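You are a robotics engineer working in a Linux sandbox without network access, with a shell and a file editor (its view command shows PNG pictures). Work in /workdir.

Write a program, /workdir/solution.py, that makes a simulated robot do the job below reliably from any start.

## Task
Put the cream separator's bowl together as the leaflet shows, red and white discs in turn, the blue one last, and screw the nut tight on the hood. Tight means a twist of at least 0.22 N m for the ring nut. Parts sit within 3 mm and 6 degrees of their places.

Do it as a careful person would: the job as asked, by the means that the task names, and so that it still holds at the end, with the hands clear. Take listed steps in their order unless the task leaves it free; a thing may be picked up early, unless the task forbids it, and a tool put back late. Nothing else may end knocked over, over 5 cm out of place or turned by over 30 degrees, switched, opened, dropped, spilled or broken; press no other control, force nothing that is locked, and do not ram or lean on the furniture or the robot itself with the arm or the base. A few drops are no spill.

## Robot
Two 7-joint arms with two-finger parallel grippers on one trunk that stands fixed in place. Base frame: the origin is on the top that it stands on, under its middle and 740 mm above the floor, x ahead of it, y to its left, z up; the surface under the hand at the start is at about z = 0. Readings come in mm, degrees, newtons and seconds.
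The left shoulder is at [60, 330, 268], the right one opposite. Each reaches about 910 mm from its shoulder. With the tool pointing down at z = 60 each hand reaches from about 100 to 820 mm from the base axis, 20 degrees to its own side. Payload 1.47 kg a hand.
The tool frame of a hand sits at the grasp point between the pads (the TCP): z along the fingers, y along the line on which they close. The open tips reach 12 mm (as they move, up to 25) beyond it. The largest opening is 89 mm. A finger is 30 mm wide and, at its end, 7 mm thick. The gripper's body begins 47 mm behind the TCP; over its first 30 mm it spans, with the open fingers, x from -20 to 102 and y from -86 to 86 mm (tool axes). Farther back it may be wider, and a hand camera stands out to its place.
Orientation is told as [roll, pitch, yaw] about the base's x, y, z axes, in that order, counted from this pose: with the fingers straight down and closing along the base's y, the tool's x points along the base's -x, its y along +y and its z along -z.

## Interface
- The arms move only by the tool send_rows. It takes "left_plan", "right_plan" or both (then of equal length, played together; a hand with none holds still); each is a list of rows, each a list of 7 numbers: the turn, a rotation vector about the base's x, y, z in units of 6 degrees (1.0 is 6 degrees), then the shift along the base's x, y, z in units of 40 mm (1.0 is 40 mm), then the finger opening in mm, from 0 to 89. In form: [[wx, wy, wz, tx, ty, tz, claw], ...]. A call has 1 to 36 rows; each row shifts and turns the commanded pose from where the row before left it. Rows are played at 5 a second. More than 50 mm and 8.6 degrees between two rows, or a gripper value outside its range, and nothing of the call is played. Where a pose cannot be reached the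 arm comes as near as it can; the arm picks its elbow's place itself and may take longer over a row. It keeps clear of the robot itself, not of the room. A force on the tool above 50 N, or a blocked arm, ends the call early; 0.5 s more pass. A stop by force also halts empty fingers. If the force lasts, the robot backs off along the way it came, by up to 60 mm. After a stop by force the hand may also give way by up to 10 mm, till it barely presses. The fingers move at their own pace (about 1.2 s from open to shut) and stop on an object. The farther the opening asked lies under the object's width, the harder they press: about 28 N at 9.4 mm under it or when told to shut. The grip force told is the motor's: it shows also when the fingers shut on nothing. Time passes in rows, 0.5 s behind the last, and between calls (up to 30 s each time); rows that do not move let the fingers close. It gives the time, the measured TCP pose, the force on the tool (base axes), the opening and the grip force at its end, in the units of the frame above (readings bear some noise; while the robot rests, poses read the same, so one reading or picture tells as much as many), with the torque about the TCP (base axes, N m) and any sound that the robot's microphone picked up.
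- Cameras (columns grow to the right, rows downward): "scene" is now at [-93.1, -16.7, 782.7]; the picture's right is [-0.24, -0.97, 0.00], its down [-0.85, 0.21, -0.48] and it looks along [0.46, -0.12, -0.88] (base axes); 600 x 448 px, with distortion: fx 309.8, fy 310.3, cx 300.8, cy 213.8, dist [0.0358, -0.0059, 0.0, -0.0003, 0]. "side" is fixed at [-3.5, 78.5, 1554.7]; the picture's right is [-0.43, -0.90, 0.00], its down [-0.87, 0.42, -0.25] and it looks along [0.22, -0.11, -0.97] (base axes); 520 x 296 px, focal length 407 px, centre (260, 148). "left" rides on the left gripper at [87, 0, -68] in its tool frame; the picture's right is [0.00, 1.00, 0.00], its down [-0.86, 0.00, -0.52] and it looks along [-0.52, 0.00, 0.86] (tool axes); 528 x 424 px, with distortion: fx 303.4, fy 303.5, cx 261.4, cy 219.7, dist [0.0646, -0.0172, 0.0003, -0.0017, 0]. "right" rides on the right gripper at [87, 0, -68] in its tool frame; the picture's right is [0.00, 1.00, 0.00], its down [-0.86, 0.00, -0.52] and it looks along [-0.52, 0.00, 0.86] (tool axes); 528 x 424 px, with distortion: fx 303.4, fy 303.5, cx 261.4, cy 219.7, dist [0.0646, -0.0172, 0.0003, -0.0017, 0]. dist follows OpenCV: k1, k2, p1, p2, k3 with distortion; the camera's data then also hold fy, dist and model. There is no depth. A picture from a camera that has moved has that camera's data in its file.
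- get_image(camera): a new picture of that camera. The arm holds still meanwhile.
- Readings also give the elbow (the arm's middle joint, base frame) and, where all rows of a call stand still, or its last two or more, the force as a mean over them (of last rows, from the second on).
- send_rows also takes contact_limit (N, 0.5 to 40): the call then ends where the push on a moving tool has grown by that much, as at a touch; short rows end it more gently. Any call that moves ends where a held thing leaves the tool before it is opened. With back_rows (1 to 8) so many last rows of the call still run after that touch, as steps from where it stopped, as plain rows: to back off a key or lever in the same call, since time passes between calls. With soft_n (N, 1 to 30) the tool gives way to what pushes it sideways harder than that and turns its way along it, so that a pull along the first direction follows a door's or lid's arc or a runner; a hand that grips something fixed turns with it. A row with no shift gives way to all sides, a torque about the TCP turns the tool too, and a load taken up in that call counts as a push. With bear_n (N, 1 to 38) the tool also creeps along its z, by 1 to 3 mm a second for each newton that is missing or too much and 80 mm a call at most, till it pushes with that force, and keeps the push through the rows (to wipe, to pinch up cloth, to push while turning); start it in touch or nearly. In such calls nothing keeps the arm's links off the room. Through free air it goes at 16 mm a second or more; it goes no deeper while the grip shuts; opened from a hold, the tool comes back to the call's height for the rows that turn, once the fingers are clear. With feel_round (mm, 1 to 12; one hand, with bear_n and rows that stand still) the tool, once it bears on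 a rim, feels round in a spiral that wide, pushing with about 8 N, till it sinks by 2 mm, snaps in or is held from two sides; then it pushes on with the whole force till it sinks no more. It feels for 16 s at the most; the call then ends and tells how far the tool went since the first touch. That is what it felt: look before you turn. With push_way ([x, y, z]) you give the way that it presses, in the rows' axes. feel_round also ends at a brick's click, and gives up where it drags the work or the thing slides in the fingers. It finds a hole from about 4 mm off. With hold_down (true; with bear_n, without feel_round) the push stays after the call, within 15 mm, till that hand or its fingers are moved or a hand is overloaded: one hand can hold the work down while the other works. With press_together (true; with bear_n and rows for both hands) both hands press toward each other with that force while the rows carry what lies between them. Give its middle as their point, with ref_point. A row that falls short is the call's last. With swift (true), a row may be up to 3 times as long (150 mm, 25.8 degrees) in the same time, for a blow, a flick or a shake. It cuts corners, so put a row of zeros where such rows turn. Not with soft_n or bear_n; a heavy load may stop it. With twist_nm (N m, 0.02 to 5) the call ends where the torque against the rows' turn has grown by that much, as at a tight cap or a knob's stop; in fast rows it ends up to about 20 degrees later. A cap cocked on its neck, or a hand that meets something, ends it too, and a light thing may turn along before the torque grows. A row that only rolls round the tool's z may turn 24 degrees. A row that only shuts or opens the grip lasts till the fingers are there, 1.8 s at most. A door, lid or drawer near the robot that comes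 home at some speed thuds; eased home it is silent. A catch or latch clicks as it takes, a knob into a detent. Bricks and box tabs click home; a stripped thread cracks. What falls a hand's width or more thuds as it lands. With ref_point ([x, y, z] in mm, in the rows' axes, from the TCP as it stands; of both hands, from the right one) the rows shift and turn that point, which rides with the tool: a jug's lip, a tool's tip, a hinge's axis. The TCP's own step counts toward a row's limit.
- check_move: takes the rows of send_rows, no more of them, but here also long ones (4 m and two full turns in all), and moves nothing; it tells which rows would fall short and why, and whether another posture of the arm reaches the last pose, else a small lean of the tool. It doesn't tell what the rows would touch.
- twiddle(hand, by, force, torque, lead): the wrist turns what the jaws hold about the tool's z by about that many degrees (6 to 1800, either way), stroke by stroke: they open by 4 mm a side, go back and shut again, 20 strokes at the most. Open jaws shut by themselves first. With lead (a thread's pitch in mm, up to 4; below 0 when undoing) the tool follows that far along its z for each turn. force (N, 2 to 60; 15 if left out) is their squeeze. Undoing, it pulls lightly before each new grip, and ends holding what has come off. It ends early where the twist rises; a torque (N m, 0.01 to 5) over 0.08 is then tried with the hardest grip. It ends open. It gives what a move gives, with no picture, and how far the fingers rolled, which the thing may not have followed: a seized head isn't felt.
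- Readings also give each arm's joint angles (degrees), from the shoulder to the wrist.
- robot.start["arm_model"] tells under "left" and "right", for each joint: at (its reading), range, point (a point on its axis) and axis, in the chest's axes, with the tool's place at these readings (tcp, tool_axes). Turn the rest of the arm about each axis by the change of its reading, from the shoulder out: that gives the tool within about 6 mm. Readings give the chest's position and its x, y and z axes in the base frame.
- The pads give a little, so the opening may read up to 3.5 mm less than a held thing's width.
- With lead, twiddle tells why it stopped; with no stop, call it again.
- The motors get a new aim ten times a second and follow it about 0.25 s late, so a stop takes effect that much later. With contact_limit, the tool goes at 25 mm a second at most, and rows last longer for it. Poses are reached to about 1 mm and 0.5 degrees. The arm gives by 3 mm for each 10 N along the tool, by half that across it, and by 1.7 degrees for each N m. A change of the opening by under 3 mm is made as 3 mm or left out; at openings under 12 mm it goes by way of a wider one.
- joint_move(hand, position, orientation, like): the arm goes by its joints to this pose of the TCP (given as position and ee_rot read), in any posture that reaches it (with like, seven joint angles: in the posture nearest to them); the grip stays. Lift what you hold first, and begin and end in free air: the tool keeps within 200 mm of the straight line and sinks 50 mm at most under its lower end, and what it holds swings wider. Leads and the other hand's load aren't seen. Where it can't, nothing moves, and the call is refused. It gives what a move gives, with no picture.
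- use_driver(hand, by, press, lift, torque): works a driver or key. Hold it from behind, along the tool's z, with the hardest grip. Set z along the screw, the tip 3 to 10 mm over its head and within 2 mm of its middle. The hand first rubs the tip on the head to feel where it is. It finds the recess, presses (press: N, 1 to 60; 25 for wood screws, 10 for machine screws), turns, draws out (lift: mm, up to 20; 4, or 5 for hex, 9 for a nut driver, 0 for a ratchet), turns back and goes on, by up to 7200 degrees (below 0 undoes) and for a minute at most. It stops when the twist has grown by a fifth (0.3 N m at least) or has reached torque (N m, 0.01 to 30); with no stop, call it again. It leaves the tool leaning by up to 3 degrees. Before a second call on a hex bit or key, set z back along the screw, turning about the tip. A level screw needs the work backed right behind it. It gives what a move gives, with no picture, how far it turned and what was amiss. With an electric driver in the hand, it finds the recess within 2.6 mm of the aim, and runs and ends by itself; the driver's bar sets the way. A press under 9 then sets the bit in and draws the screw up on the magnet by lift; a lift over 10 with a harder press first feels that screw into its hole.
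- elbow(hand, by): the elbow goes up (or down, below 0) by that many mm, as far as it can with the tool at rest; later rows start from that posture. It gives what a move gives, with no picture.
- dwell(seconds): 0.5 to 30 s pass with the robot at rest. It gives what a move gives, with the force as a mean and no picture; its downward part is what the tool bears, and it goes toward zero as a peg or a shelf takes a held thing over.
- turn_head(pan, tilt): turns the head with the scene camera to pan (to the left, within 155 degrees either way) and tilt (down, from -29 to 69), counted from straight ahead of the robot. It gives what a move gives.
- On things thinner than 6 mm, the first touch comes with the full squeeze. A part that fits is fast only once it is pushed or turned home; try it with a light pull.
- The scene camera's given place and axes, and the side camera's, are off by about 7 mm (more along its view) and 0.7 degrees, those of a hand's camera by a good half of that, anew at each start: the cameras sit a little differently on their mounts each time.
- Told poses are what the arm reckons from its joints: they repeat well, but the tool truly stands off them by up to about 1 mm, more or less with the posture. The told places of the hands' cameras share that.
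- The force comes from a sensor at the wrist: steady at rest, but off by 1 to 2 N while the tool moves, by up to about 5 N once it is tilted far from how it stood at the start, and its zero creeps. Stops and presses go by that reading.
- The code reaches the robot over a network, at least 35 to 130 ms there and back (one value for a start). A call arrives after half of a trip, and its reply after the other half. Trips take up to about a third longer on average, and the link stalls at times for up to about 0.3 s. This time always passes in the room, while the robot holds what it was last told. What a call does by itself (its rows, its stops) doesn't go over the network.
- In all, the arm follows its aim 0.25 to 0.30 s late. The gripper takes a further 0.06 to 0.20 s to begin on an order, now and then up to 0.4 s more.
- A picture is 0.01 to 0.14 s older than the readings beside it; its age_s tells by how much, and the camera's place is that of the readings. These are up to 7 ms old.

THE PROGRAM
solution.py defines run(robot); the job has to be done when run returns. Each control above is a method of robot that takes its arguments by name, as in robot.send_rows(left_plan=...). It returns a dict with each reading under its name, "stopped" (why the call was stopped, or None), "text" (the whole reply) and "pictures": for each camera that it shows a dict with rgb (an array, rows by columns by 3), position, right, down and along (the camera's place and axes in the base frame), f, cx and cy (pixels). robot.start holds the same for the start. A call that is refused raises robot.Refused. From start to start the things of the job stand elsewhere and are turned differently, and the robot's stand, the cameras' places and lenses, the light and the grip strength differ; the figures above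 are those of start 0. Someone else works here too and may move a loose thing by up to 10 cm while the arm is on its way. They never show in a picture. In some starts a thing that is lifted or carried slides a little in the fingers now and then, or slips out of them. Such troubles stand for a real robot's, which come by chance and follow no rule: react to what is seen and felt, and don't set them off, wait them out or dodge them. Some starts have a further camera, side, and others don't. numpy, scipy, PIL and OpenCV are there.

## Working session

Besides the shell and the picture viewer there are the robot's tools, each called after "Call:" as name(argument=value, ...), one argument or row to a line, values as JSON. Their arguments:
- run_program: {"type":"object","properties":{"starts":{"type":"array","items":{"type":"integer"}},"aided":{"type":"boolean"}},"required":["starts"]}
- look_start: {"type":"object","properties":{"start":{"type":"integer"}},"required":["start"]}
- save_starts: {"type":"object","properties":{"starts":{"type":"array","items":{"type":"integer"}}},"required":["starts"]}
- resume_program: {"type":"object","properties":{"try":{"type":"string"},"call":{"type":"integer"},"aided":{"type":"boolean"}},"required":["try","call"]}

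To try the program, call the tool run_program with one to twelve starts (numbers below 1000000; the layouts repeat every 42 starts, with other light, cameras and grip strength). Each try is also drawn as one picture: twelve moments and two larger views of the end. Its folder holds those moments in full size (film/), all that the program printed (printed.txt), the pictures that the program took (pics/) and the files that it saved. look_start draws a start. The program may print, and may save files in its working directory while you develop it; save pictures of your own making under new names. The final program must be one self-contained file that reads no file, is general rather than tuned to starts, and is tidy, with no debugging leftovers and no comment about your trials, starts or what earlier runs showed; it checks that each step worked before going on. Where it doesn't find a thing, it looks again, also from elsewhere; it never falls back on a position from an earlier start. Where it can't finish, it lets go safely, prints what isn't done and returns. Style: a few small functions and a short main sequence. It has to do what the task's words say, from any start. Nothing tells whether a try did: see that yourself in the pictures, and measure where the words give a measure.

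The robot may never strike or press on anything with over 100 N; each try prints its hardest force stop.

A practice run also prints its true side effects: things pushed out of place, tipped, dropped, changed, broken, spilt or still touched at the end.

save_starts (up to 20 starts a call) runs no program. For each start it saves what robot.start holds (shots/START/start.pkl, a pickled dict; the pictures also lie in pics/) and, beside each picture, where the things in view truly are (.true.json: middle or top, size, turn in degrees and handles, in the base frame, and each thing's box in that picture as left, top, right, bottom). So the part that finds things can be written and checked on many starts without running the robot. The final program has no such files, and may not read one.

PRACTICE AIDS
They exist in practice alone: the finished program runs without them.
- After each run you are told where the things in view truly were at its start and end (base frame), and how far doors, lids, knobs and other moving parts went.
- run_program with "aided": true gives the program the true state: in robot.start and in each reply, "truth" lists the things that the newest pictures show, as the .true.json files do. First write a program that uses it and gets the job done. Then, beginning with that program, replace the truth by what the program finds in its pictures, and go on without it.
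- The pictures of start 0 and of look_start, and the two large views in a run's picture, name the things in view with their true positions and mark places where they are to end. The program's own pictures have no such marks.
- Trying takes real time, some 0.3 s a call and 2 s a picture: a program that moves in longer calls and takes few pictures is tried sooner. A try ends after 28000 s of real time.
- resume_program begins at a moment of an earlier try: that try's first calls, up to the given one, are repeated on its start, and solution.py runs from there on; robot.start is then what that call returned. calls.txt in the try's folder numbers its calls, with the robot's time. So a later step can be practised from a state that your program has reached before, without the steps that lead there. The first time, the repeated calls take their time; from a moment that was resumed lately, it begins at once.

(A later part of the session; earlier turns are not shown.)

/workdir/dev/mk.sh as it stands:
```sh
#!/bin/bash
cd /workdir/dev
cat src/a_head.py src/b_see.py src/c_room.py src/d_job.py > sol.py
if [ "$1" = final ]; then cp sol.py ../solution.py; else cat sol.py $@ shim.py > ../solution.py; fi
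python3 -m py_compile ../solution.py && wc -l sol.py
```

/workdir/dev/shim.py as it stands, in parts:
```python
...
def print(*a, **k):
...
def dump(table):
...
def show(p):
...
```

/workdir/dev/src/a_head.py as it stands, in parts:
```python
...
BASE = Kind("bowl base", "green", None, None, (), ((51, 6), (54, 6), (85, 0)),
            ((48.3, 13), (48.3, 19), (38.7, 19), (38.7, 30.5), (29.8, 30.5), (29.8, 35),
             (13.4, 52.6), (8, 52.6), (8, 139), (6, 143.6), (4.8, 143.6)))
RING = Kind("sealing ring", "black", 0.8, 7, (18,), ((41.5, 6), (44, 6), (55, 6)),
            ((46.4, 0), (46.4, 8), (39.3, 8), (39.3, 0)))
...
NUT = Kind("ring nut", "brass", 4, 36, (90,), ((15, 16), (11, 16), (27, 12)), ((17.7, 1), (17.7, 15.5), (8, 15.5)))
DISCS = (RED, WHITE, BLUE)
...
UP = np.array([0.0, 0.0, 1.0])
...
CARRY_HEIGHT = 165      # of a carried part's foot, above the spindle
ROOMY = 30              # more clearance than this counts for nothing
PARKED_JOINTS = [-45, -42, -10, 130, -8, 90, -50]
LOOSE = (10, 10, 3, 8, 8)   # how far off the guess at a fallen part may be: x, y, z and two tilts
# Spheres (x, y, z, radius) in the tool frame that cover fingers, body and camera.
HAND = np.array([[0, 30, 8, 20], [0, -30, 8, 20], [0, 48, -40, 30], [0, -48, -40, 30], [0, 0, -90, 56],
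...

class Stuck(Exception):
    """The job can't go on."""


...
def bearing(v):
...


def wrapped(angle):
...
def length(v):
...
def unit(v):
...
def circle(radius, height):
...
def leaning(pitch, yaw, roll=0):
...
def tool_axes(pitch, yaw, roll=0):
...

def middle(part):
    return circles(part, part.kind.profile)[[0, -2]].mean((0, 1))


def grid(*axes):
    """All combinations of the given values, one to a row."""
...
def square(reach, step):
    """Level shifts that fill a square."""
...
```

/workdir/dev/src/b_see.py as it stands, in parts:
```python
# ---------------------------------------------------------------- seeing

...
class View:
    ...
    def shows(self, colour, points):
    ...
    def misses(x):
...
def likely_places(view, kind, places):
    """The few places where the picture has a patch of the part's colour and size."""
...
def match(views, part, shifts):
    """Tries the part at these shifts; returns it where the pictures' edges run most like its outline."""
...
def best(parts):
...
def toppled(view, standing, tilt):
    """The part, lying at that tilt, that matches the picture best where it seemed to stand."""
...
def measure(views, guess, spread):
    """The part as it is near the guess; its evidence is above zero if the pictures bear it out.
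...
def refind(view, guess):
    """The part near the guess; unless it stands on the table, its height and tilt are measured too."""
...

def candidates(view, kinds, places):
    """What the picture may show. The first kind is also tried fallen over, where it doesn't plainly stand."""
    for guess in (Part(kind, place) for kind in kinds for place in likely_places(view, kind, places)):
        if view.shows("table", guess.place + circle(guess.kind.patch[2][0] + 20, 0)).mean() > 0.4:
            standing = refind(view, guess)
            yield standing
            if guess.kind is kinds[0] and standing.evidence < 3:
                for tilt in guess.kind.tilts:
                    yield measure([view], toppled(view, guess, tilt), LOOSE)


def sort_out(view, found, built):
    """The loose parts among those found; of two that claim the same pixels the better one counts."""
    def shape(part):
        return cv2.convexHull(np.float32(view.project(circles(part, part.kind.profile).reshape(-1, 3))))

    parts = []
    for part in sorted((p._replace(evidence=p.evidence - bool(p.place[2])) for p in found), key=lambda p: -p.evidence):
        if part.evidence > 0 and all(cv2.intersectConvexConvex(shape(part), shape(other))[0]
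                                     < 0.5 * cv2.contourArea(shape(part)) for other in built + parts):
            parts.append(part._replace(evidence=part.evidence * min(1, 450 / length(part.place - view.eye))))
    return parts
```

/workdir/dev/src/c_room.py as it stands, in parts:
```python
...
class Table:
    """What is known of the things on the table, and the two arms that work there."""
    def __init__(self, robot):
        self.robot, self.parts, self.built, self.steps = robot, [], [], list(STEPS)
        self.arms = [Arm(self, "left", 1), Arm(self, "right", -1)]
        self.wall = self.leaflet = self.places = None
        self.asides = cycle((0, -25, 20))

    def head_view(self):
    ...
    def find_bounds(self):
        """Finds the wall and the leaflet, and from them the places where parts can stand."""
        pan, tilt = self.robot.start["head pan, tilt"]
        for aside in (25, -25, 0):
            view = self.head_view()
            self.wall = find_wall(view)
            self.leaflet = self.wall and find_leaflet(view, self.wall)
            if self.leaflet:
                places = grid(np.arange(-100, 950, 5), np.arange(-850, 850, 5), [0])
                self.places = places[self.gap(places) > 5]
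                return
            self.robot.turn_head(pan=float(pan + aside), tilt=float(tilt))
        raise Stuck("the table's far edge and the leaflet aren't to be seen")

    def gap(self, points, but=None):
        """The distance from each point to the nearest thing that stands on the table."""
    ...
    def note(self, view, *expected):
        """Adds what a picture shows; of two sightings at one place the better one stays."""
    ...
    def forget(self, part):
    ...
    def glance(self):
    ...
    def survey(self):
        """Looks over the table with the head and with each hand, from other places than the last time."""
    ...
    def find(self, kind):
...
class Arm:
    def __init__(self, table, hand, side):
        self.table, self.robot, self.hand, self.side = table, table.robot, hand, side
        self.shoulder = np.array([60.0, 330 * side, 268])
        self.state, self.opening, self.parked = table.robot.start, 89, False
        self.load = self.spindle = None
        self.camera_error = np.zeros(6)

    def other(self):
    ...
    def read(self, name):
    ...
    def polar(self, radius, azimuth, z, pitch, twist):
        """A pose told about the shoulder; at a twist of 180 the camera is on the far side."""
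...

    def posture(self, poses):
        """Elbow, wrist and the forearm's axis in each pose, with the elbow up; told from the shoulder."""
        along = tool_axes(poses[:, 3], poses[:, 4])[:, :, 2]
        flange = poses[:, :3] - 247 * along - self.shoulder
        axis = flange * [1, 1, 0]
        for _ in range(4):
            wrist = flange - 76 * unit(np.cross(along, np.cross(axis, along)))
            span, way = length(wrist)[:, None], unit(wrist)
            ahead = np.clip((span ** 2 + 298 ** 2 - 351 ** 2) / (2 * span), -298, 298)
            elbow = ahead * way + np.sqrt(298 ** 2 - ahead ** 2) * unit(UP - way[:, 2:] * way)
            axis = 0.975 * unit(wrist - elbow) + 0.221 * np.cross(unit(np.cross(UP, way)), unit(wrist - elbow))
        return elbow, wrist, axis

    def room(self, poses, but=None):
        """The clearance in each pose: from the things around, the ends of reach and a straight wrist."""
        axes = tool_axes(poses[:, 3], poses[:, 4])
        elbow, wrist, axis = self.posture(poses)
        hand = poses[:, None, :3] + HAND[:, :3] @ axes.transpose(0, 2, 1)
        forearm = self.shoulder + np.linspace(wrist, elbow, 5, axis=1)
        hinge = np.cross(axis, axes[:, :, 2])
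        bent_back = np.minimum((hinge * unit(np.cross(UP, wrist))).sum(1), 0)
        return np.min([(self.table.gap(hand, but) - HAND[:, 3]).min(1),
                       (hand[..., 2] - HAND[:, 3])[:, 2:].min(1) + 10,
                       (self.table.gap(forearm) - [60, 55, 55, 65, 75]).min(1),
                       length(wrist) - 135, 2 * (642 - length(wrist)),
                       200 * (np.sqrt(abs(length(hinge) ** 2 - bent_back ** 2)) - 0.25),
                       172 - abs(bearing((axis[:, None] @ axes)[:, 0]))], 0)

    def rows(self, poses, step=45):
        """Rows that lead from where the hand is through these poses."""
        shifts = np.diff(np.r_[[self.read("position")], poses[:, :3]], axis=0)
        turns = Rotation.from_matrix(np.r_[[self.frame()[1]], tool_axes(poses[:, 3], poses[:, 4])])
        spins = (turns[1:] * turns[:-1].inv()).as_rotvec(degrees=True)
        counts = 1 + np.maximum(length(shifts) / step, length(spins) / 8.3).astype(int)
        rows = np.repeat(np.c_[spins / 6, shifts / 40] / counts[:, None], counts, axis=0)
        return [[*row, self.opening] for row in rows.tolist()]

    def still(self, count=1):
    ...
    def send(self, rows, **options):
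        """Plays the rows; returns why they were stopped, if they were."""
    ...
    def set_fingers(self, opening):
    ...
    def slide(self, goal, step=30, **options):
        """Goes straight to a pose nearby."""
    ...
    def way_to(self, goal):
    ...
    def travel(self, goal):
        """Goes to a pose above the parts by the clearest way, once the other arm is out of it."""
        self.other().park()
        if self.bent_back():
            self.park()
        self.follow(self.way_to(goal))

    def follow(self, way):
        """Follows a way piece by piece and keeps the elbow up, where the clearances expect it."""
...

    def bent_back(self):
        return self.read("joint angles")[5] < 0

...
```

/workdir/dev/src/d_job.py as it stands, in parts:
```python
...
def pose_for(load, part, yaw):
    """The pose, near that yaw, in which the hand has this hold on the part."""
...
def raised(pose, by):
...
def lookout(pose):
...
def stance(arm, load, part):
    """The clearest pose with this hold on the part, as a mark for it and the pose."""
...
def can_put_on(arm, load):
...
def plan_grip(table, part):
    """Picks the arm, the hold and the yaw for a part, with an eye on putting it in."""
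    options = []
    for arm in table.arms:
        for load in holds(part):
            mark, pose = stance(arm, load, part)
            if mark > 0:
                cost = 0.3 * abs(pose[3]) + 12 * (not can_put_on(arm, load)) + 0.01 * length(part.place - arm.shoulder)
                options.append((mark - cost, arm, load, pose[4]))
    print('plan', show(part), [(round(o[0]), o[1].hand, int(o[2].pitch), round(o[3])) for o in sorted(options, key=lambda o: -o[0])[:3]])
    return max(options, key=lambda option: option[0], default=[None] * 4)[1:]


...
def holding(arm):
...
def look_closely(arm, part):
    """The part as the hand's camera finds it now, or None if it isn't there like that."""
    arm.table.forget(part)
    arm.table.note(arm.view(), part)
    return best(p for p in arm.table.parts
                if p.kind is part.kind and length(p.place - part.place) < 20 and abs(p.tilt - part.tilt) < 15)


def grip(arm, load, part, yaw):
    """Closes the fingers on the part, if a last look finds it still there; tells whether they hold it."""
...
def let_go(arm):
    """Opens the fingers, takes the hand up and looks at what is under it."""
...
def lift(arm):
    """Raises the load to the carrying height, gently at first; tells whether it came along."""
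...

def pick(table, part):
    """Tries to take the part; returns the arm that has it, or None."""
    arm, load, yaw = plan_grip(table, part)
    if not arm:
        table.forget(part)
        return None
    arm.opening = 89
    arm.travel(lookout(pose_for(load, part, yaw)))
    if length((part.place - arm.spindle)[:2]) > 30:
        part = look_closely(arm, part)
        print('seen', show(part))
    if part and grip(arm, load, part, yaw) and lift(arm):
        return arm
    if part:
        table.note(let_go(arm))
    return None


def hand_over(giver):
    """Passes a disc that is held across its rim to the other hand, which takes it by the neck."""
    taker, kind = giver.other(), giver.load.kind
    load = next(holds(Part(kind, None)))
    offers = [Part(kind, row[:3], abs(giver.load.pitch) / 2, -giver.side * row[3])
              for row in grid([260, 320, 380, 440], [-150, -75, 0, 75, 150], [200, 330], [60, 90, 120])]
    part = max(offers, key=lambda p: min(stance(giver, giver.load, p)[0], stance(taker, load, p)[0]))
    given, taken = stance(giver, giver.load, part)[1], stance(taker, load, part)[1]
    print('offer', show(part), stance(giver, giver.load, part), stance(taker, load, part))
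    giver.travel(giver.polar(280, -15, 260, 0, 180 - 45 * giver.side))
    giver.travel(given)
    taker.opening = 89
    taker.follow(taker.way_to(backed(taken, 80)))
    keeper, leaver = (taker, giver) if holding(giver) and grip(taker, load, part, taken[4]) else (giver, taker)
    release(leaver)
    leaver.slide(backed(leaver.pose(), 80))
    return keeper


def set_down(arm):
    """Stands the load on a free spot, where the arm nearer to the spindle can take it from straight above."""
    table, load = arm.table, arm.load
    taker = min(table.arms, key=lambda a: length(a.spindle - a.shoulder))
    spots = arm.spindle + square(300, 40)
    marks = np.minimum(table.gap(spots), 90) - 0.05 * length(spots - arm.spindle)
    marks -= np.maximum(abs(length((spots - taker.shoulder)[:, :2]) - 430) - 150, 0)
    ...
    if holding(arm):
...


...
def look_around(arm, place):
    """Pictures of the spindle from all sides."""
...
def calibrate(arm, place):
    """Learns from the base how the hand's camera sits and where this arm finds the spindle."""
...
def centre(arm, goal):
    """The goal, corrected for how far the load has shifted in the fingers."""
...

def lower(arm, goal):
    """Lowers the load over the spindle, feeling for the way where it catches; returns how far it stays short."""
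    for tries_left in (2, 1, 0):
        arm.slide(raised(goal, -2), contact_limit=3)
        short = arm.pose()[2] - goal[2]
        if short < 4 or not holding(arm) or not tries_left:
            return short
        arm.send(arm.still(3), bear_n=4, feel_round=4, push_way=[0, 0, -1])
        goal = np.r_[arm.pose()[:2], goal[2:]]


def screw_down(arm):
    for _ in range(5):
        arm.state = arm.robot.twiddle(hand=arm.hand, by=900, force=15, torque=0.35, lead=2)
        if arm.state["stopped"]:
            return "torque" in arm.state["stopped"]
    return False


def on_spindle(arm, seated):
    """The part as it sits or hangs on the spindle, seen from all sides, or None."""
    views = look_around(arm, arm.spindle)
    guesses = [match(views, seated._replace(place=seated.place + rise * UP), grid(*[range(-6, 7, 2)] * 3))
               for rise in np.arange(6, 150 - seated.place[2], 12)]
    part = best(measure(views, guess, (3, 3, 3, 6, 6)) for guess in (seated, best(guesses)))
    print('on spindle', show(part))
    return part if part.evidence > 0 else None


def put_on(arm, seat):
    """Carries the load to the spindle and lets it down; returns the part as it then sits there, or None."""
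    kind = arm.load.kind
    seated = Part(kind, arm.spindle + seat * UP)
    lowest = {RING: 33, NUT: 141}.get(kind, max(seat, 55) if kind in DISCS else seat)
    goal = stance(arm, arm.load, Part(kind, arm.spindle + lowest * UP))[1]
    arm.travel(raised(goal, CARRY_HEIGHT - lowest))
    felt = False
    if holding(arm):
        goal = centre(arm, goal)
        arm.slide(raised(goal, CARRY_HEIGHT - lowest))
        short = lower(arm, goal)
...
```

```bash
cd /workdir/dev && for r in ../runs/01[48]_*; do r=$(basename $r); W=420 ./lg $r 'out of reach' | sed -E 's/ F \[[^]]*\]//; s/ w [0-9.]*//; s/(left|right) hand out of reach, approached as far as the arm can: //; s/rows? [0-9, ]* \(row [0-9]*://' | awk -v r=$r '{k=$2} !s[k]++ {print r, $0}' | head -4; done | cut -c1-250;  W=200 ./lg 018_start7 . | head -12 | sed -E 's/ F \[[^]]*\]//'
```

```text
014_start1 [445] travel>park>follow t793 l [175. 574.3 350.1] [-0.1 0.2 -174.9] J [-174 61 144 128 -32 104 -18] E [-171 384 448] row 1
014_start12 [114] pick>travel>follow t218 l [470. -239.3 200.8] [-0.1 3.5 41.6] J [48 64 22 24 -16 93 -81] E [234 104 352]  the arm is stretched; short by 12.0 mm and 2.0 degrees)
014_start4 [175] pick>travel>follow t345 l [599.4 -10.6 245.7] [0. 18.2 25.] J [27 58 -3 25 18 108 -126] E [308 207 378]  the arm is stretched; short by 29.0 mm and 4.0 degrees)
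014_start5 [343] glance>park>follow t623 l [174. 574.7 349.8] [0.3 0. -174.7] J [-175 60 144 128 -32 104 -18] E [-169 381 451] row 1
014_start5 [356] travel>park>follow t644 l [345. 482.8 356.7] [0.2 8.6 138.6] J [-170 39 150 126 -11 85 -56] E [-83 382 524] row 1
014_start5 [444] pick>travel>follow t799 l [225.3 -187.7 203.1] [-0.1 -14.8 135.4] J [-88 -30 150 83 19 86 15] E [79 144 500]  the arm would meet the other arm; short by 38.0 mm and 1.0 degrees)
014_start5 [485] park>follow t872 l [174.1 575.1 350.2] [0.1 -0.1 -175.] J [-172 62 143 128 -33 105 -17] E [-172 392 444] row 1
014_start6 [75] pick>let_go>slide t137 r [169.3 229.3 127.4] [0.1 45. -63.2] J [63 16 12 124 80 26 -115] E [110 -210 536]  the arm would meet the other arm; short by 10.0 mm and 0.0 degrees)
014_start7 [6] glance>park>follow t13 r [128.3 -355.1 450.1] [-0.1 -0.1 -61.6] J [3 -65 -3 120 -4 125 -120] E [-184 -344 438] row 1
014_start7 [125] pick>travel>follow t225 l [233.7 -181.3 206.] [0.1 13.4 94.7] J [175 -36 -94 115 -43 55 14] E [239 292 503]  joint 1 at its end (1 is at the shoulder); short by 7.0 mm and 5.0 degrees)
014_start7 [127] fit_part>pick>slide t227 l [233.5 -180.7 205.6] [0.2 13.2 94.9] J [175 -41 -92 114 -47 58 17] E [255 293 490]  joint 1 at its end (1 is at the shoulder); short by 24.0 mm and 6.0 degrees)
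014_start7 [185] travel>park>follow t321 l [174. 574.7 349.9] [-0.2 0.1 -175.3] J [-175 60 144 129 -32 104 -19] E [-170 381 449] row 1
018_start12 [98] put_on>travel>follow t179 r [315.9 -203.7 333.6] [0. 44.7 -164.6] J [22 -81 10 168 2 48 11] E [-204 -426 366] row 1
018_start12 [274] pick>travel>follow t506 r [351.7 111.3 204.2] [-0.3 -6.4 -86.8] J [45 17 15 99 -8 70 -31] E [146 -226 533]  the arm would meet the other arm; short by 15.0 mm and 5.0 degrees)
018_start12 [298] pick>grip>slide t543 r [291.3 178.7 216.] [0.1 -10.3 -51.5] J [46 24 28 89 -20 76 -49] E [154 -196 516]  the arm would meet the other arm; short by 22.0 mm and 1.0 degrees)
018_start14 [195] put_on>travel>follow t353 l [40.7 211.7 262.7] [-0.1 -26.9 35.8] J [-30 57 161 150 -17 113 -3] E [259 424 468]  the arm would meet the robot's body; short by 3.0 mm and 1.0 degrees)
018_start14 [252] set_down>travel>follow t446 l [318. 74.8 401.] [-0.2 67.1 144.] J [-130 65 173 166 -50 17 47] E [-90 521 440] row 1 | stops so far: 1
018_start14 [256] fit_part>set_down>slide t453 l [277. -28.2 308.4] [-177. 61. 38.4] J [-60 -39 146 114 -68 118 135] E [-24 128 470]  the arm would meet the robot's body; short by 18.0 mm and 3.0 degrees) | stops so far: 1
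018_start6 [90] pick>lift>slide t156 r [169.2 227.9 134.8] [0.2 45. -63.7] J [59 15 16 125 79 26 -113] E [111 -217 538]  the arm would meet the other arm; short by 20.0 mm and 0.0 degrees)
018_start7 [7] glance>park>follow t14 r [130.8 -348.9 453.9] [0. -0.1 -47.8] J [13 -65 -4 120 -5 126 -124] E [-177 -388 439] row 1
[1] find_bounds>head_view p001 
[2] glance>park>follow t4 l [398. 213.7 366.6] [-0.1 0.2 47.7] w 88.7 J [23 -23 -3 116 -1 86 -112] E [1 358 558] 
[3] glance>park>follow t6 l [381.5 388.4 361.6] [0.1 0.2 96.4] w 88.7 J [6 -30 -12 122 -6 87 -88] E [-38 352 548] 
[4] glance>park>follow t8 l [288.5 519.3 354.2] [0.2 0.1 143.5] w 88.7 J [-12 -38 -19 127 -11 89 -63] E [-79 318 531] 
[5] glance>park>follow t10 l [173.8 574.4 350.8] [-0.2 0. -174.8] w 88.7 J [-30 -45 -22 131 -15 92 -41] E [-101 261 509] 
[6] glance>park>follow t12 r [130.8 -348.9 453.4] [-0.1 -0.1 -47.7] w 88.7 J [43 -68 -7 119 -9 129 -98] E [-120 -506 427] 
[7] glance>park>follow t14 r [130.8 -348.9 453.9] [0. -0.1 -47.8] w 88.7 J [13 -65 -4 120 -5 126 -124] E [-177 -388 439] right hand out of reach, approached as far as the arm can: row 
[8] glance>park>follow t16 r [121.4 -369.6 441.8] [-0.1 0.1 -96.3] w 88.7 J [-9 -67 -4 122 -4 124 -96] E [-185 -295 433] 
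[9] glance>park>follow t17 r [121.4 -369.6 441.8] [-0.1 0.1 -96.2] w 88.7 J [-21 -66 -2 122 -2 124 -106] E [-171 -245 435] right hand out of reach, approached as far as the arm can: r
[10] glance>park>follow t19 r [120. -402. 421.9] [0.1 0. -143.5] w 88.7 J [-43 -66 -2 127 -2 119 -81] E [-120 -163 436] 
[11] glance>park>follow t21 r [174.8 -574.5 349.7] [0. 0. 174.8] w 88.7 J [-58 -40 -4 131 -3 89 -56] E [-23 -204 525] 
[12] glance>head_view p002 
```

```bash
cd /workdir/dev && cat ed.py && cp -r src src_018 && cat > e1.py <<'E'
import re
def sub(f, a, b):
    p=f'src/{f}.py'; s=open(p).read(); assert s.count(a)==1, (f, s.count(a), a[:60]); open(p,'w').write(s.replace(a,b))
def swap(f, start, end, b):
    p=f'src/{f}.py'; s=open(p).read(); i=s.index(start); j=s.index(end, i+1) if end else len(s); open(p,'w').write(s[:i]+b+s[j:])
E
python3 - <<'E'
from e1 import *
sub('a_head','PARKED_JOINTS = [-45, -42, -10, 130, -8, 90, -50]\n','')
swap('a_head','# Spheres (x, y','\n\nclass Stuck','''# Spheres that cover an arm: the middles of the hand's in the tool frame, and the radii of these and the forearm's.
HAND = np.array([[0, 30, 8], [0, -30, 8], [0, 48, -40], [0, -48, -40], [0, 0, -90], [0, 0, -165], [0, 0, -247],
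                 [92, 0, -83]])
RADII = np.array([20, 20, 30, 30, 56, 50, 60, 33, 60, 55, 55, 65, 75])
''')
sub('a_head','''def middle(part):''','''def axis(part):
    return leaning(part.tilt, part.lean)[:, 2]


def middle(part):''')
swap('b_see','def candidates(','def sort_out','''def on_table(view, guess):
    """Whether there is table around the guess, and for the nut no wood, which looks much like brass."""
    if guess.kind is NUT and view.shows("brass", guess.place + circle(37, 12)).any():
        return False
    return view.shows("table", guess.place + circle(guess.kind.patch[2][0] + 20, 0)).mean() > 0.4


def candidates(view, kinds, places):
    """What the picture may show. The first kind is also tried fallen over, where it doesn't plainly stand."""
    for guess in (Part(kind, place) for kind in kinds for place in likely_places(view, kind, places)):
        if on_table(view, guess):
            standing = refind(view, guess)
            yield standing
            if guess.kind is kinds[0] and standing.evidence < 3:
                for tilt in guess.kind.tilts:
                    yield measure([view], toppled(view, guess, tilt), LOOSE)


''')
sub('c_room','''        self.asides = cycle((0, -25, 20))
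''','''        self.asides, self.misses = cycle((0, -25, 20)), []
''')
sub('c_room','''                self.places = places[self.gap(places) > 5]
''','''                self.places = places[self.gap(places) > 5]
                for arm in self.arms:
                    arm.find_berth()
''')
sub('c_room','''        self.load = self.spindle = None
''','''        self.load = self.spindle = None
        self.berth = self.polar(270, 65, 350, 0, 180)
''')
swap('c_room','    def posture(','    def rows(','''    def posture(self, poses):
        """Elbow, wrist and the forearm's way in each pose, with the elbow up; told from the shoulder."""
        along = tool_axes(poses[:, 3], poses[:, 4])[:, :, 2]
        flange = poses[:, :3] - 247 * along - self.shoulder
        forearm = flange * [1, 1, 0]
        for _ in range(4):
            wrist = flange - 76 * unit(np.cross(along, np.cross(forearm, along)))
            span, way = length(wrist)[:, None], unit(wrist)
            ahead = np.clip((span ** 2 + 298 ** 2 - 351 ** 2) / (2 * span), -298, 298)
            elbow = ahead * way + np.sqrt(298 ** 2 - ahead ** 2) * unit(UP - way[:, 2:] * way)
            forearm = 0.975 * unit(wrist - elbow) + 0.221 * np.cross(unit(np.cross(UP, way)), unit(wrist - elbow))
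        return elbow, wrist, forearm

    def spheres(self, poses):
        elbow, wrist, _ = self.posture(poses)
        hand = poses[:, None, :3] + HAND @ tool_axes(poses[:, 3], poses[:, 4]).transpose(0, 2, 1)
        return np.concatenate([hand, self.shoulder + np.linspace(wrist, elbow, 5, axis=1)], 1)

    def room(self, poses, but=None):
        """The clearance in each pose: from things, the parked other arm, the ends of reach and a straight wrist."""
        axes, spheres, other = tool_axes(poses[:, 3], poses[:, 4]), self.spheres(poses), self.other()
        elbow, wrist, forearm = self.posture(poses)
        others = np.r_[other.spheres(other.berth[None])[0], [other.shoulder]]
        gaps = np.minimum(self.table.gap(spheres, but), (length(spheres[:, :, None] - others) - [*RADII, 105]).min(2))
        hinge = np.cross(forearm, axes[:, :, 2])
        bent_back = np.minimum((hinge * unit(np.cross(UP, wrist))).sum(1), 0)
        return np.min([(gaps - RADII).min(1), (spheres[..., 2] - RADII)[:, 2:].min(1) + 10,
                       length(wrist) - 135, 2 * (642 - length(wrist)),
                       200 * (np.sqrt(abs(length(hinge) ** 2 - bent_back ** 2)) - 0.25),
                       172 - abs(bearing((forearm[:, None] @ axes)[:, 0]))], 0)

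''')
sub('c_room','''        if self.bent_back():
            self.park()
''','''        self.unflip()
''')
swap('c_room','    def bent_back(',None,'''    def flipped(self):
        joints = self.read("joint angles")
        return abs(joints[2]) > 100 or joints[5] < 0

    def unflip(self):
        """Rights a shoulder or wrist that has flipped over, away from the wall and with the upper arm upright."""
        azimuth = 30 if self.table.gap(self.polar(480, 30, 900, 0, 180)[:3]) > 300 else -55
        goal = self.polar(480, azimuth, 390, 0, 180)
        if self.flipped():
            self.follow(self.way_to(goal))
        for _ in range(4):
            with suppress(self.robot.Refused):
                if self.flipped():
                    self.state = self.robot.joint_move(hand=self.hand, position=goal[:3].tolist(),
                                                       orientation=[0, 0, float(wrapped(goal[4]))],
                                                       like=[-azimuth, 0, 0, 90, 0, 90, 0])

    def find_berth(self):
        """Picks where the arm folds away: to its own side, as far as the wall allows."""
        poses = np.array([self.polar(270, azimuth, 350, 0, 180 - 60 * self.side) for azimuth in range(65, -30, -5)])
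        self.berth = poses[np.minimum(self.room(poses), 1.5 * ROOMY).argmax()]

    def park(self):
        if not self.parked:
            self.unflip()
            self.follow(self.way_to(self.berth))
            self.parked = True


''')
# ---- job
sub('d_job','''                options.append((mark - cost, arm, load, pose[4]))''','''                options.append((mark - cost - 4 * table.misses.count((arm, load.pitch)), arm, load, pose[4]))''')
sub('d_job','abs(p.tilt - part.tilt) < 15)','axis(p) @ axis(part) > 0.94)')
swap('d_job','def pick(','def hand_over','''def pick(table, part):
    """Tries to take the part; returns the arm that has it, or None."""
    arm, load, yaw = plan_grip(table, part)
    if not arm:
        table.forget(part)
        return None
    arm.opening = 89
    arm.travel(lookout(pose_for(load, part, yaw)))
    threaded = length((part.place - arm.spindle)[:2]) < 30
    part = part if threaded else look_closely(arm, part)
    print('seen', show(part))
    if part and grip(arm, load, part, yaw):
        if threaded and part.kind is NUT:
            arm.state = arm.robot.twiddle(hand=arm.hand, by=-1800, torque=0.6, lead=-2)
        if lift(arm):
            return arm
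    table.misses.append((arm, load.pitch))
    if part:
        table.note(let_go(arm))
    return None


''')
swap('d_job','def set_down(','# ------','''def free_spots(arm):
    """Free spots on the table, where the arm nearer to the spindle can take a part from straight above."""
    taker = min(arm.table.arms, key=lambda a: length(a.spindle - a.shoulder))
    spots = arm.spindle + square(300, 40)
    marks = np.minimum(arm.table.gap(spots), 90) - 0.05 * length(spots - arm.spindle)
    marks -= np.maximum(abs(length((spots - taker.shoulder)[:, :2]) - 430) - 150, 0)
    return spots[np.argsort(-marks)[:25]]


def set_down(arm):
    """Stands the load on a free spot, on its head if it is held that way."""
    load, inverted = arm.load, abs(arm.load.pitch) > 90
    parts = [Part(load.kind, spot + inverted * load.kind.profile[-1][1] * UP, 180 * inverted) for spot in free_spots(arm)]
    part = max(parts, key=lambda p: min(stance(arm, load, p)[0], 20))
    goal = stance(arm, load, part)[1]
    print('set down', goal, stance(arm, load, part)[0])
    arm.travel(raised(goal, CARRY_HEIGHT))
    if holding(arm):
        arm.slide(raised(goal, -6), contact_limit=3)
        arm.table.parts.append(part)
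    arm.table.note(let_go(arm))


def turn_over(arm):
    """Stands the nut on a free spot and turns it over there, in two quarter turns."""
    def pose(site, pitch, height, aside=0):
        spot, yaw = site
        return np.r_[spot + height * UP - tool_axes(pitch, yaw) @ [aside, 0, 22], pitch, yaw]

    sites = [(spot, bearing(spot - arm.shoulder) + twist) for spot in free_spots(arm) for twist in (90, 120, 240, 270)]
    site = max(sites, key=lambda s: arm.room(np.array([pose(s, pitch, 60) for pitch in (-45, 0, 45)])).min())
    arm.travel(pose(site, 0, CARRY_HEIGHT))
    arm.slide(pose(site, 0, 3), contact_limit=3)
    for aside, before, after in ((-10, 8, 18), (10, 18, 8)):
        if holding(arm):
            arm.set_fingers(NUT.width + 7)
            arm.slide(pose(site, 45, before + 8, aside), contact_limit=4)
            arm.slide(pose(site, 45, before, aside), contact_limit=4)
            arm.set_fingers(NUT.width - 14)
            arm.slide(pose(site, 45, 30, aside))
            arm.slide(pose(site, -45, 30, aside))
            arm.slide(pose(site, -45, after - 4, aside), contact_limit=3)
    arm.table.note(let_go(arm))


''')
swap('d_job','def lower(',None,'''def lower(arm, goal):
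    """Lowers the load over the spindle, feeling for the way where it catches; returns how far it stays short."""
    for tries_left in (2, 1, 0):
        arm.slide(raised(goal, -7 if arm.load.kind is NUT else -2), contact_limit=3)
        short = arm.pose()[2] - goal[2]
        if short < 4 or not holding(arm) or not tries_left:
            return short
        arm.send(arm.still(3), bear_n=4, feel_round=4, push_way=[0, 0, -1])
        goal = np.r_[arm.pose()[:2], goal[2:]]


def screw_down(arm):
    """Runs the nut down its five turns of thread; tells whether it came tight, and not too early."""
    top, arm.opening = arm.pose(), NUT.width + 16
    for turned in range(500, 3500, 500):
        arm.state = arm.robot.twiddle(hand=arm.hand, by=500, torque=0.35, lead=2)
        if "torque" in (arm.state["stopped"] or ""):
            return turned > 1500
        arm.slide(np.r_[raised(top, -min(turned / 180, 9))[:4], arm.pose()[4]])
    return False


def on_spindle(arm, seated):
    """The part as it sits or hangs on the spindle, seen from all sides, or None."""
    views = look_around(arm, arm.spindle)
    guesses = [match(views, seated._replace(place=seated.place + rise * UP), grid(*[range(-6, 7, 2)] * 3))
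               for rise in np.arange(6, 150 - seated.place[2], 12)]
    part = best(measure(views, guess, (3, 3, 3, 6, 6)) for guess in (seated, best(guesses)))
    print('on spindle', show(part))
    return part if part.evidence > 0 else None


def inspect(arm, seated, felt):
    """Lets go and tells whether the part is in its place; one that isn't is noted where it is."""
    view = let_go(arm)
    print('rests', felt, show(measure([view], seated, (1, 1, 2, 1, 1))))
    if felt and measure([view], seated, (1, 1, 2, 1, 1)).evidence > 0.5:
        return True
    arm.table.note(view)
    part = on_spindle(arm, seated)
    if part and (part.place[2] > seated.place[2] + 3 or part.tilt > 12 or part.kind is NUT and not felt):
        arm.table.parts.append(part._replace(evidence=np.inf, tilt=0 if part.kind is NUT else part.tilt))
        return False
    return bool(part or felt)


def put_on(arm, seat):
    """Carries the load to the spindle and lets it down; tells whether it is then in its place."""
    kind, felt = arm.load.kind, False
    lowest = {RING: 33, NUT: 141}.get(kind, max(seat, 55) if kind in DISCS else seat)
    goal = stance(arm, arm.load, Part(kind, arm.spindle + lowest * UP))[1]
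    arm.travel(raised(goal, CARRY_HEIGHT - lowest))
    if holding(arm):
        goal = centre(arm, goal)
        arm.slide(raised(goal, CARRY_HEIGHT - lowest))
        short = lower(arm, goal)
        caught, upside_down = short > 15, short < -4    # a nut that is upside down passes the thread
        if (caught or upside_down) and holding(arm) and lift(arm):
            (set_down if caught else turn_over)(arm)
            return False
        felt = short < 4 and holding(arm) and (kind is not NUT or screw_down(arm))
    return inspect(arm, Part(kind, arm.spindle + seat * UP), felt)


def fit_part(table, kind, seat):
    """Gets one part of this kind onto its seat; what slips, topples or catches is taken up again."""
    table.misses = []
    for _ in range(14):
        part = table.find(kind)
        arm = pick(table, part)
        if arm and abs(arm.load.pitch) > 90:
            set_down(hand_over(arm))
        elif arm and (part.tilt or not can_put_on(arm, arm.load)):
            set_down(arm)
        elif arm and put_on(arm, seat):
            return Part(kind, arm.spindle + seat * UP)
    raise Stuck(f"the {kind.name} doesn't go on")


def run(robot):
    table = Table(robot)
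    try:
        table.find_bounds()
        table.glance()
        base = table.find(BASE)
        for arm in table.arms[::-1]:
            calibrate(arm, base.place)
        table.parts, table.built = [], [Part(BASE, arm.spindle)]
        table.survey()
        dump(table)
        while table.steps:
            table.built.append(fit_part(table, *table.steps[0]))
            table.steps.pop(0)
    except (Stuck, robot.Refused) as why:
        print(f"Not done: {why}. Still to go on: {', '.join(kind.name for kind, _ in table.steps)}.")
    for arm in table.arms:
        if holding(arm):
            set_down(arm)
        arm.park()
''')
E
grep -n "evidence" src/c_room.py src/b_see.py | grep -i built; ./mk.sh; cat x_drop.py; tail -5 ../runs/018_start4/calls.txt
```

```text
def sub(f,a,b):
    p='/workdir/dev/src/'+f; s=open(p).read(); assert s.count(a)==1,(f,a,s.count(a)); open(p,'w').write(s.replace(a,b))
def cut(f,a,z,b):
    p='/workdir/dev/src/'+f; s=open(p).read(); i=s.index(a); j=s.index(z,i) if z else len(s); open(p,'w').write(s[:i]+b+s[j:])
989 sol.py


def run(robot):
    table = Table(robot)
    table.find_bounds(); table.glance(); base = table.find(BASE)
    for arm in table.arms[::-1]: calibrate(arm, base.place)
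    table.parts, table.built = [], [Part(BASE, arm.spindle, evidence=np.inf)]
    table.survey(); dump(table)
    for kind in TEST:
      try:
        print('TEST', kind.name)
        table.steps = [(kind, 0)] + list(STEPS)
        arm = pick(table, table.find(kind)) or pick(table, table.find(kind))
        keep = [p for p in table.parts if p.kind is kind]
        opts = []
        for spot in sorted(grid(range(200, 520, 40), range(-400, 401, 40), [0]), key=lambda s: -table.gap(s))[:14]:
            for z in (90, 130, 170, 220):
                P = np.array([np.r_[spot[:2], z, PITCH.get(kind, 90), bearing(spot - arm.shoulder) + tw] for tw in range(60, 301, 20)])
                r = arm.room(P); opts.append((min(r.max(), 20) * 10 - z + table.gap(spot), P[r.argmax()]))
        pose = max(opts, key=lambda o: o[0])[1]
        arm.travel(raised(pose, 260 - pose[2])); arm.slide(pose)
        table.note(let_go(arm))
        for _ in range(5):
            mine = lambda: best(p for p in table.parts if p.kind is kind and all(length(p.place - q.place) > 25 for q in keep))
            if not mine(): table.survey()
            part = mine()
            print('TEST sees', show(part))
            if not part: continue
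            if not part.tilt and part.evidence > 3.5: break
            arm = pick(table, part)
            if arm and abs(arm.load.pitch) > 90: set_down(hand_over(arm))
            elif arm: set_down(arm)
      except Stuck as why:
        print('TEST stuck', why)
    arm = table.arms[0]; arm.travel(arm.polar(450, -20, 300, 85, 180)); arm.follow(arm.way_to(arm.polar(400, -20, 300, 0, 280))); arm.travel(arm.polar(400, -40, 300, 0, 180))
    for arm in table.arms: arm.park()
TEST = (HOOD, CARRIER, BLUE, NUT, WHITE)
PITCH = {}
317 721.0 s send_rows
318 721.2 s get_image
319 723.6 s send_rows
320 725.7 s send_rows
321 727.3 s elbow
```

```bash
cd /workdir/dev && cat > x_nut.py <<'E'


_fit_part = fit_part
def fit_part(table, kind, seat):
    if kind is NUT:
        print('TEST flip')
        arm = pick(table, table.find(kind)) or pick(table, table.find(kind))
        turn_over(arm)
        print('TEST fit')
        part = _fit_part(table, kind, seat)
        print('TEST undo')
        table.parts.append(part._replace(evidence=np.inf))
    return _fit_part(table, kind, seat)
E
./mk.sh x_nut.py
```

```text
989 sol.py
```

Call:
run_program(
  starts=[14,12],
  aided=true,
)

```text
start 14: the program ran to its end; ended at 1073 s after 496 calls; force stops 0; side effects: none; picture: runs/019_start14/film.png
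truly, at the start (base frame, mm): sealing ring middle [279.0, -296.0, 4.0], turned 24.0 degrees; disc carrier middle [470.0, -141.0, 42.0], turned -101.0 degrees; ribbed disc middle [201.0, 128.0, 13.0], turned 1.0 degrees; smooth disc middle [429.0, -312.0, 13.0], turned 130.0 degrees; ribbed disc middle [445.0, -510.0, 13.0], turned -66.0 degrees; smooth disc middle [284.0, -121.0, 13.0], turned 38.0 degrees; ribbed disc middle [7.0, 157.0, 13.0], turned -37.0 degrees; smooth disc middle [745.0, -439.0, 13.0], turned -27.0 degrees; cream disc middle [106.0, -92.0, 18.0], turned -170.0 degrees; bowl hood middle [571.0, -345.0, 52.0], turned -66.0 degrees; ring nut middle [352.0, -35.0, 8.0], turned 131.0 degrees; separator leaflet middle [579.0, 17.0, 133.0], turned -51.0 degrees
truly, at the end (base frame, mm): sealing ring middle [375.0, -191.0, 24.0], turned 116.0 degrees; disc carrier middle [374.0, -191.0, 76.0], turned -100.0 degrees; ribbed disc middle [375.0, -191.0, 55.0], turned -47.0 degrees; smooth disc middle [375.0, -191.0, 79.0], turned -155.0 degrees; ribbed disc middle [374.0, -191.0, 71.0], turned -14.0 degrees; smooth disc middle [374.0, -191.0, 63.0], turned 62.0 degrees; ribbed disc middle [375.0, -191.0, 87.0], turned -48.0 degrees; smooth disc middle [374.0, -191.0, 95.0], turned 7.0 degrees; cream disc middle [374.0, -191.0, 107.0], turned -146.0 degrees; bowl hood middle [375.0, -190.0, 80.0], turned -42.0 degrees; ring nut middle [375.0, -191.0, 140.0], turned -65.0 degrees
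Not done: no ring nut is to be seen. Still to go on: ring nut.

start 12: the program ran to its end; ended at 1263 s after 582 calls; force stops 0; side effects: none; picture: runs/019_start12/film.png
truly, at the start (base frame, mm): sealing ring middle [194.0, -184.0, 4.0], turned -18.0 degrees; disc carrier middle [317.0, -48.0, 42.0], turned 85.0 degrees; ribbed disc middle [128.0, -62.0, 13.0], turned 127.0 degrees; smooth disc middle [549.0, -464.0, 13.0], turned 54.0 degrees; ribbed disc middle [697.0, -276.0, 13.0], turned 24.0 degrees; smooth disc middle [124.0, 187.0, 13.0], turned 133.0 degrees; ribbed disc middle [277.0, 68.0, 13.0], turned 53.0 degrees; smooth disc middle [828.0, -452.0, 13.0], turned 66.0 degrees; cream disc middle [309.0, 187.0, 18.0], turned 30.0 degrees; bowl hood middle [467.0, -299.0, 52.0], turned -40.0 degrees; ring nut middle [342.0, -326.0, 8.0], turned 146.0 degrees; separator leaflet middle [557.0, 33.0, 133.0], turned -50.0 degrees
truly, at the end (base frame, mm): sealing ring middle [374.0, -191.0, 24.0], turned 138.0 degrees; disc carrier middle [375.0, -191.0, 76.0], turned 61.0 degrees; ribbed disc middle [376.0, -191.0, 71.0], turned 134.0 degrees; smooth disc middle [375.0, -191.0, 79.0], turned 94.0 degrees; ribbed disc middle [375.0, -191.0, 87.0], turned 44.0 degrees; smooth disc middle [375.0, -190.0, 63.0], turned -170.0 degrees; ribbed disc middle [375.0, -191.0, 55.0], turned 47.0 degrees; smooth disc middle [375.0, -190.0, 95.0], turned 49.0 degrees; cream disc middle [376.0, -191.0, 107.0], turned 1.0 degrees; bowl hood middle [375.0, -191.0, 80.0], turned -21.0 degrees; ring nut middle [375.0, -191.0, 144.0], turned 5.0 degrees; separator leaflet middle [557.0, 33.0, 133.0], turned -50.0 degrees
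Not done: no ring nut is to be seen. Still to go on: ring nut.
```

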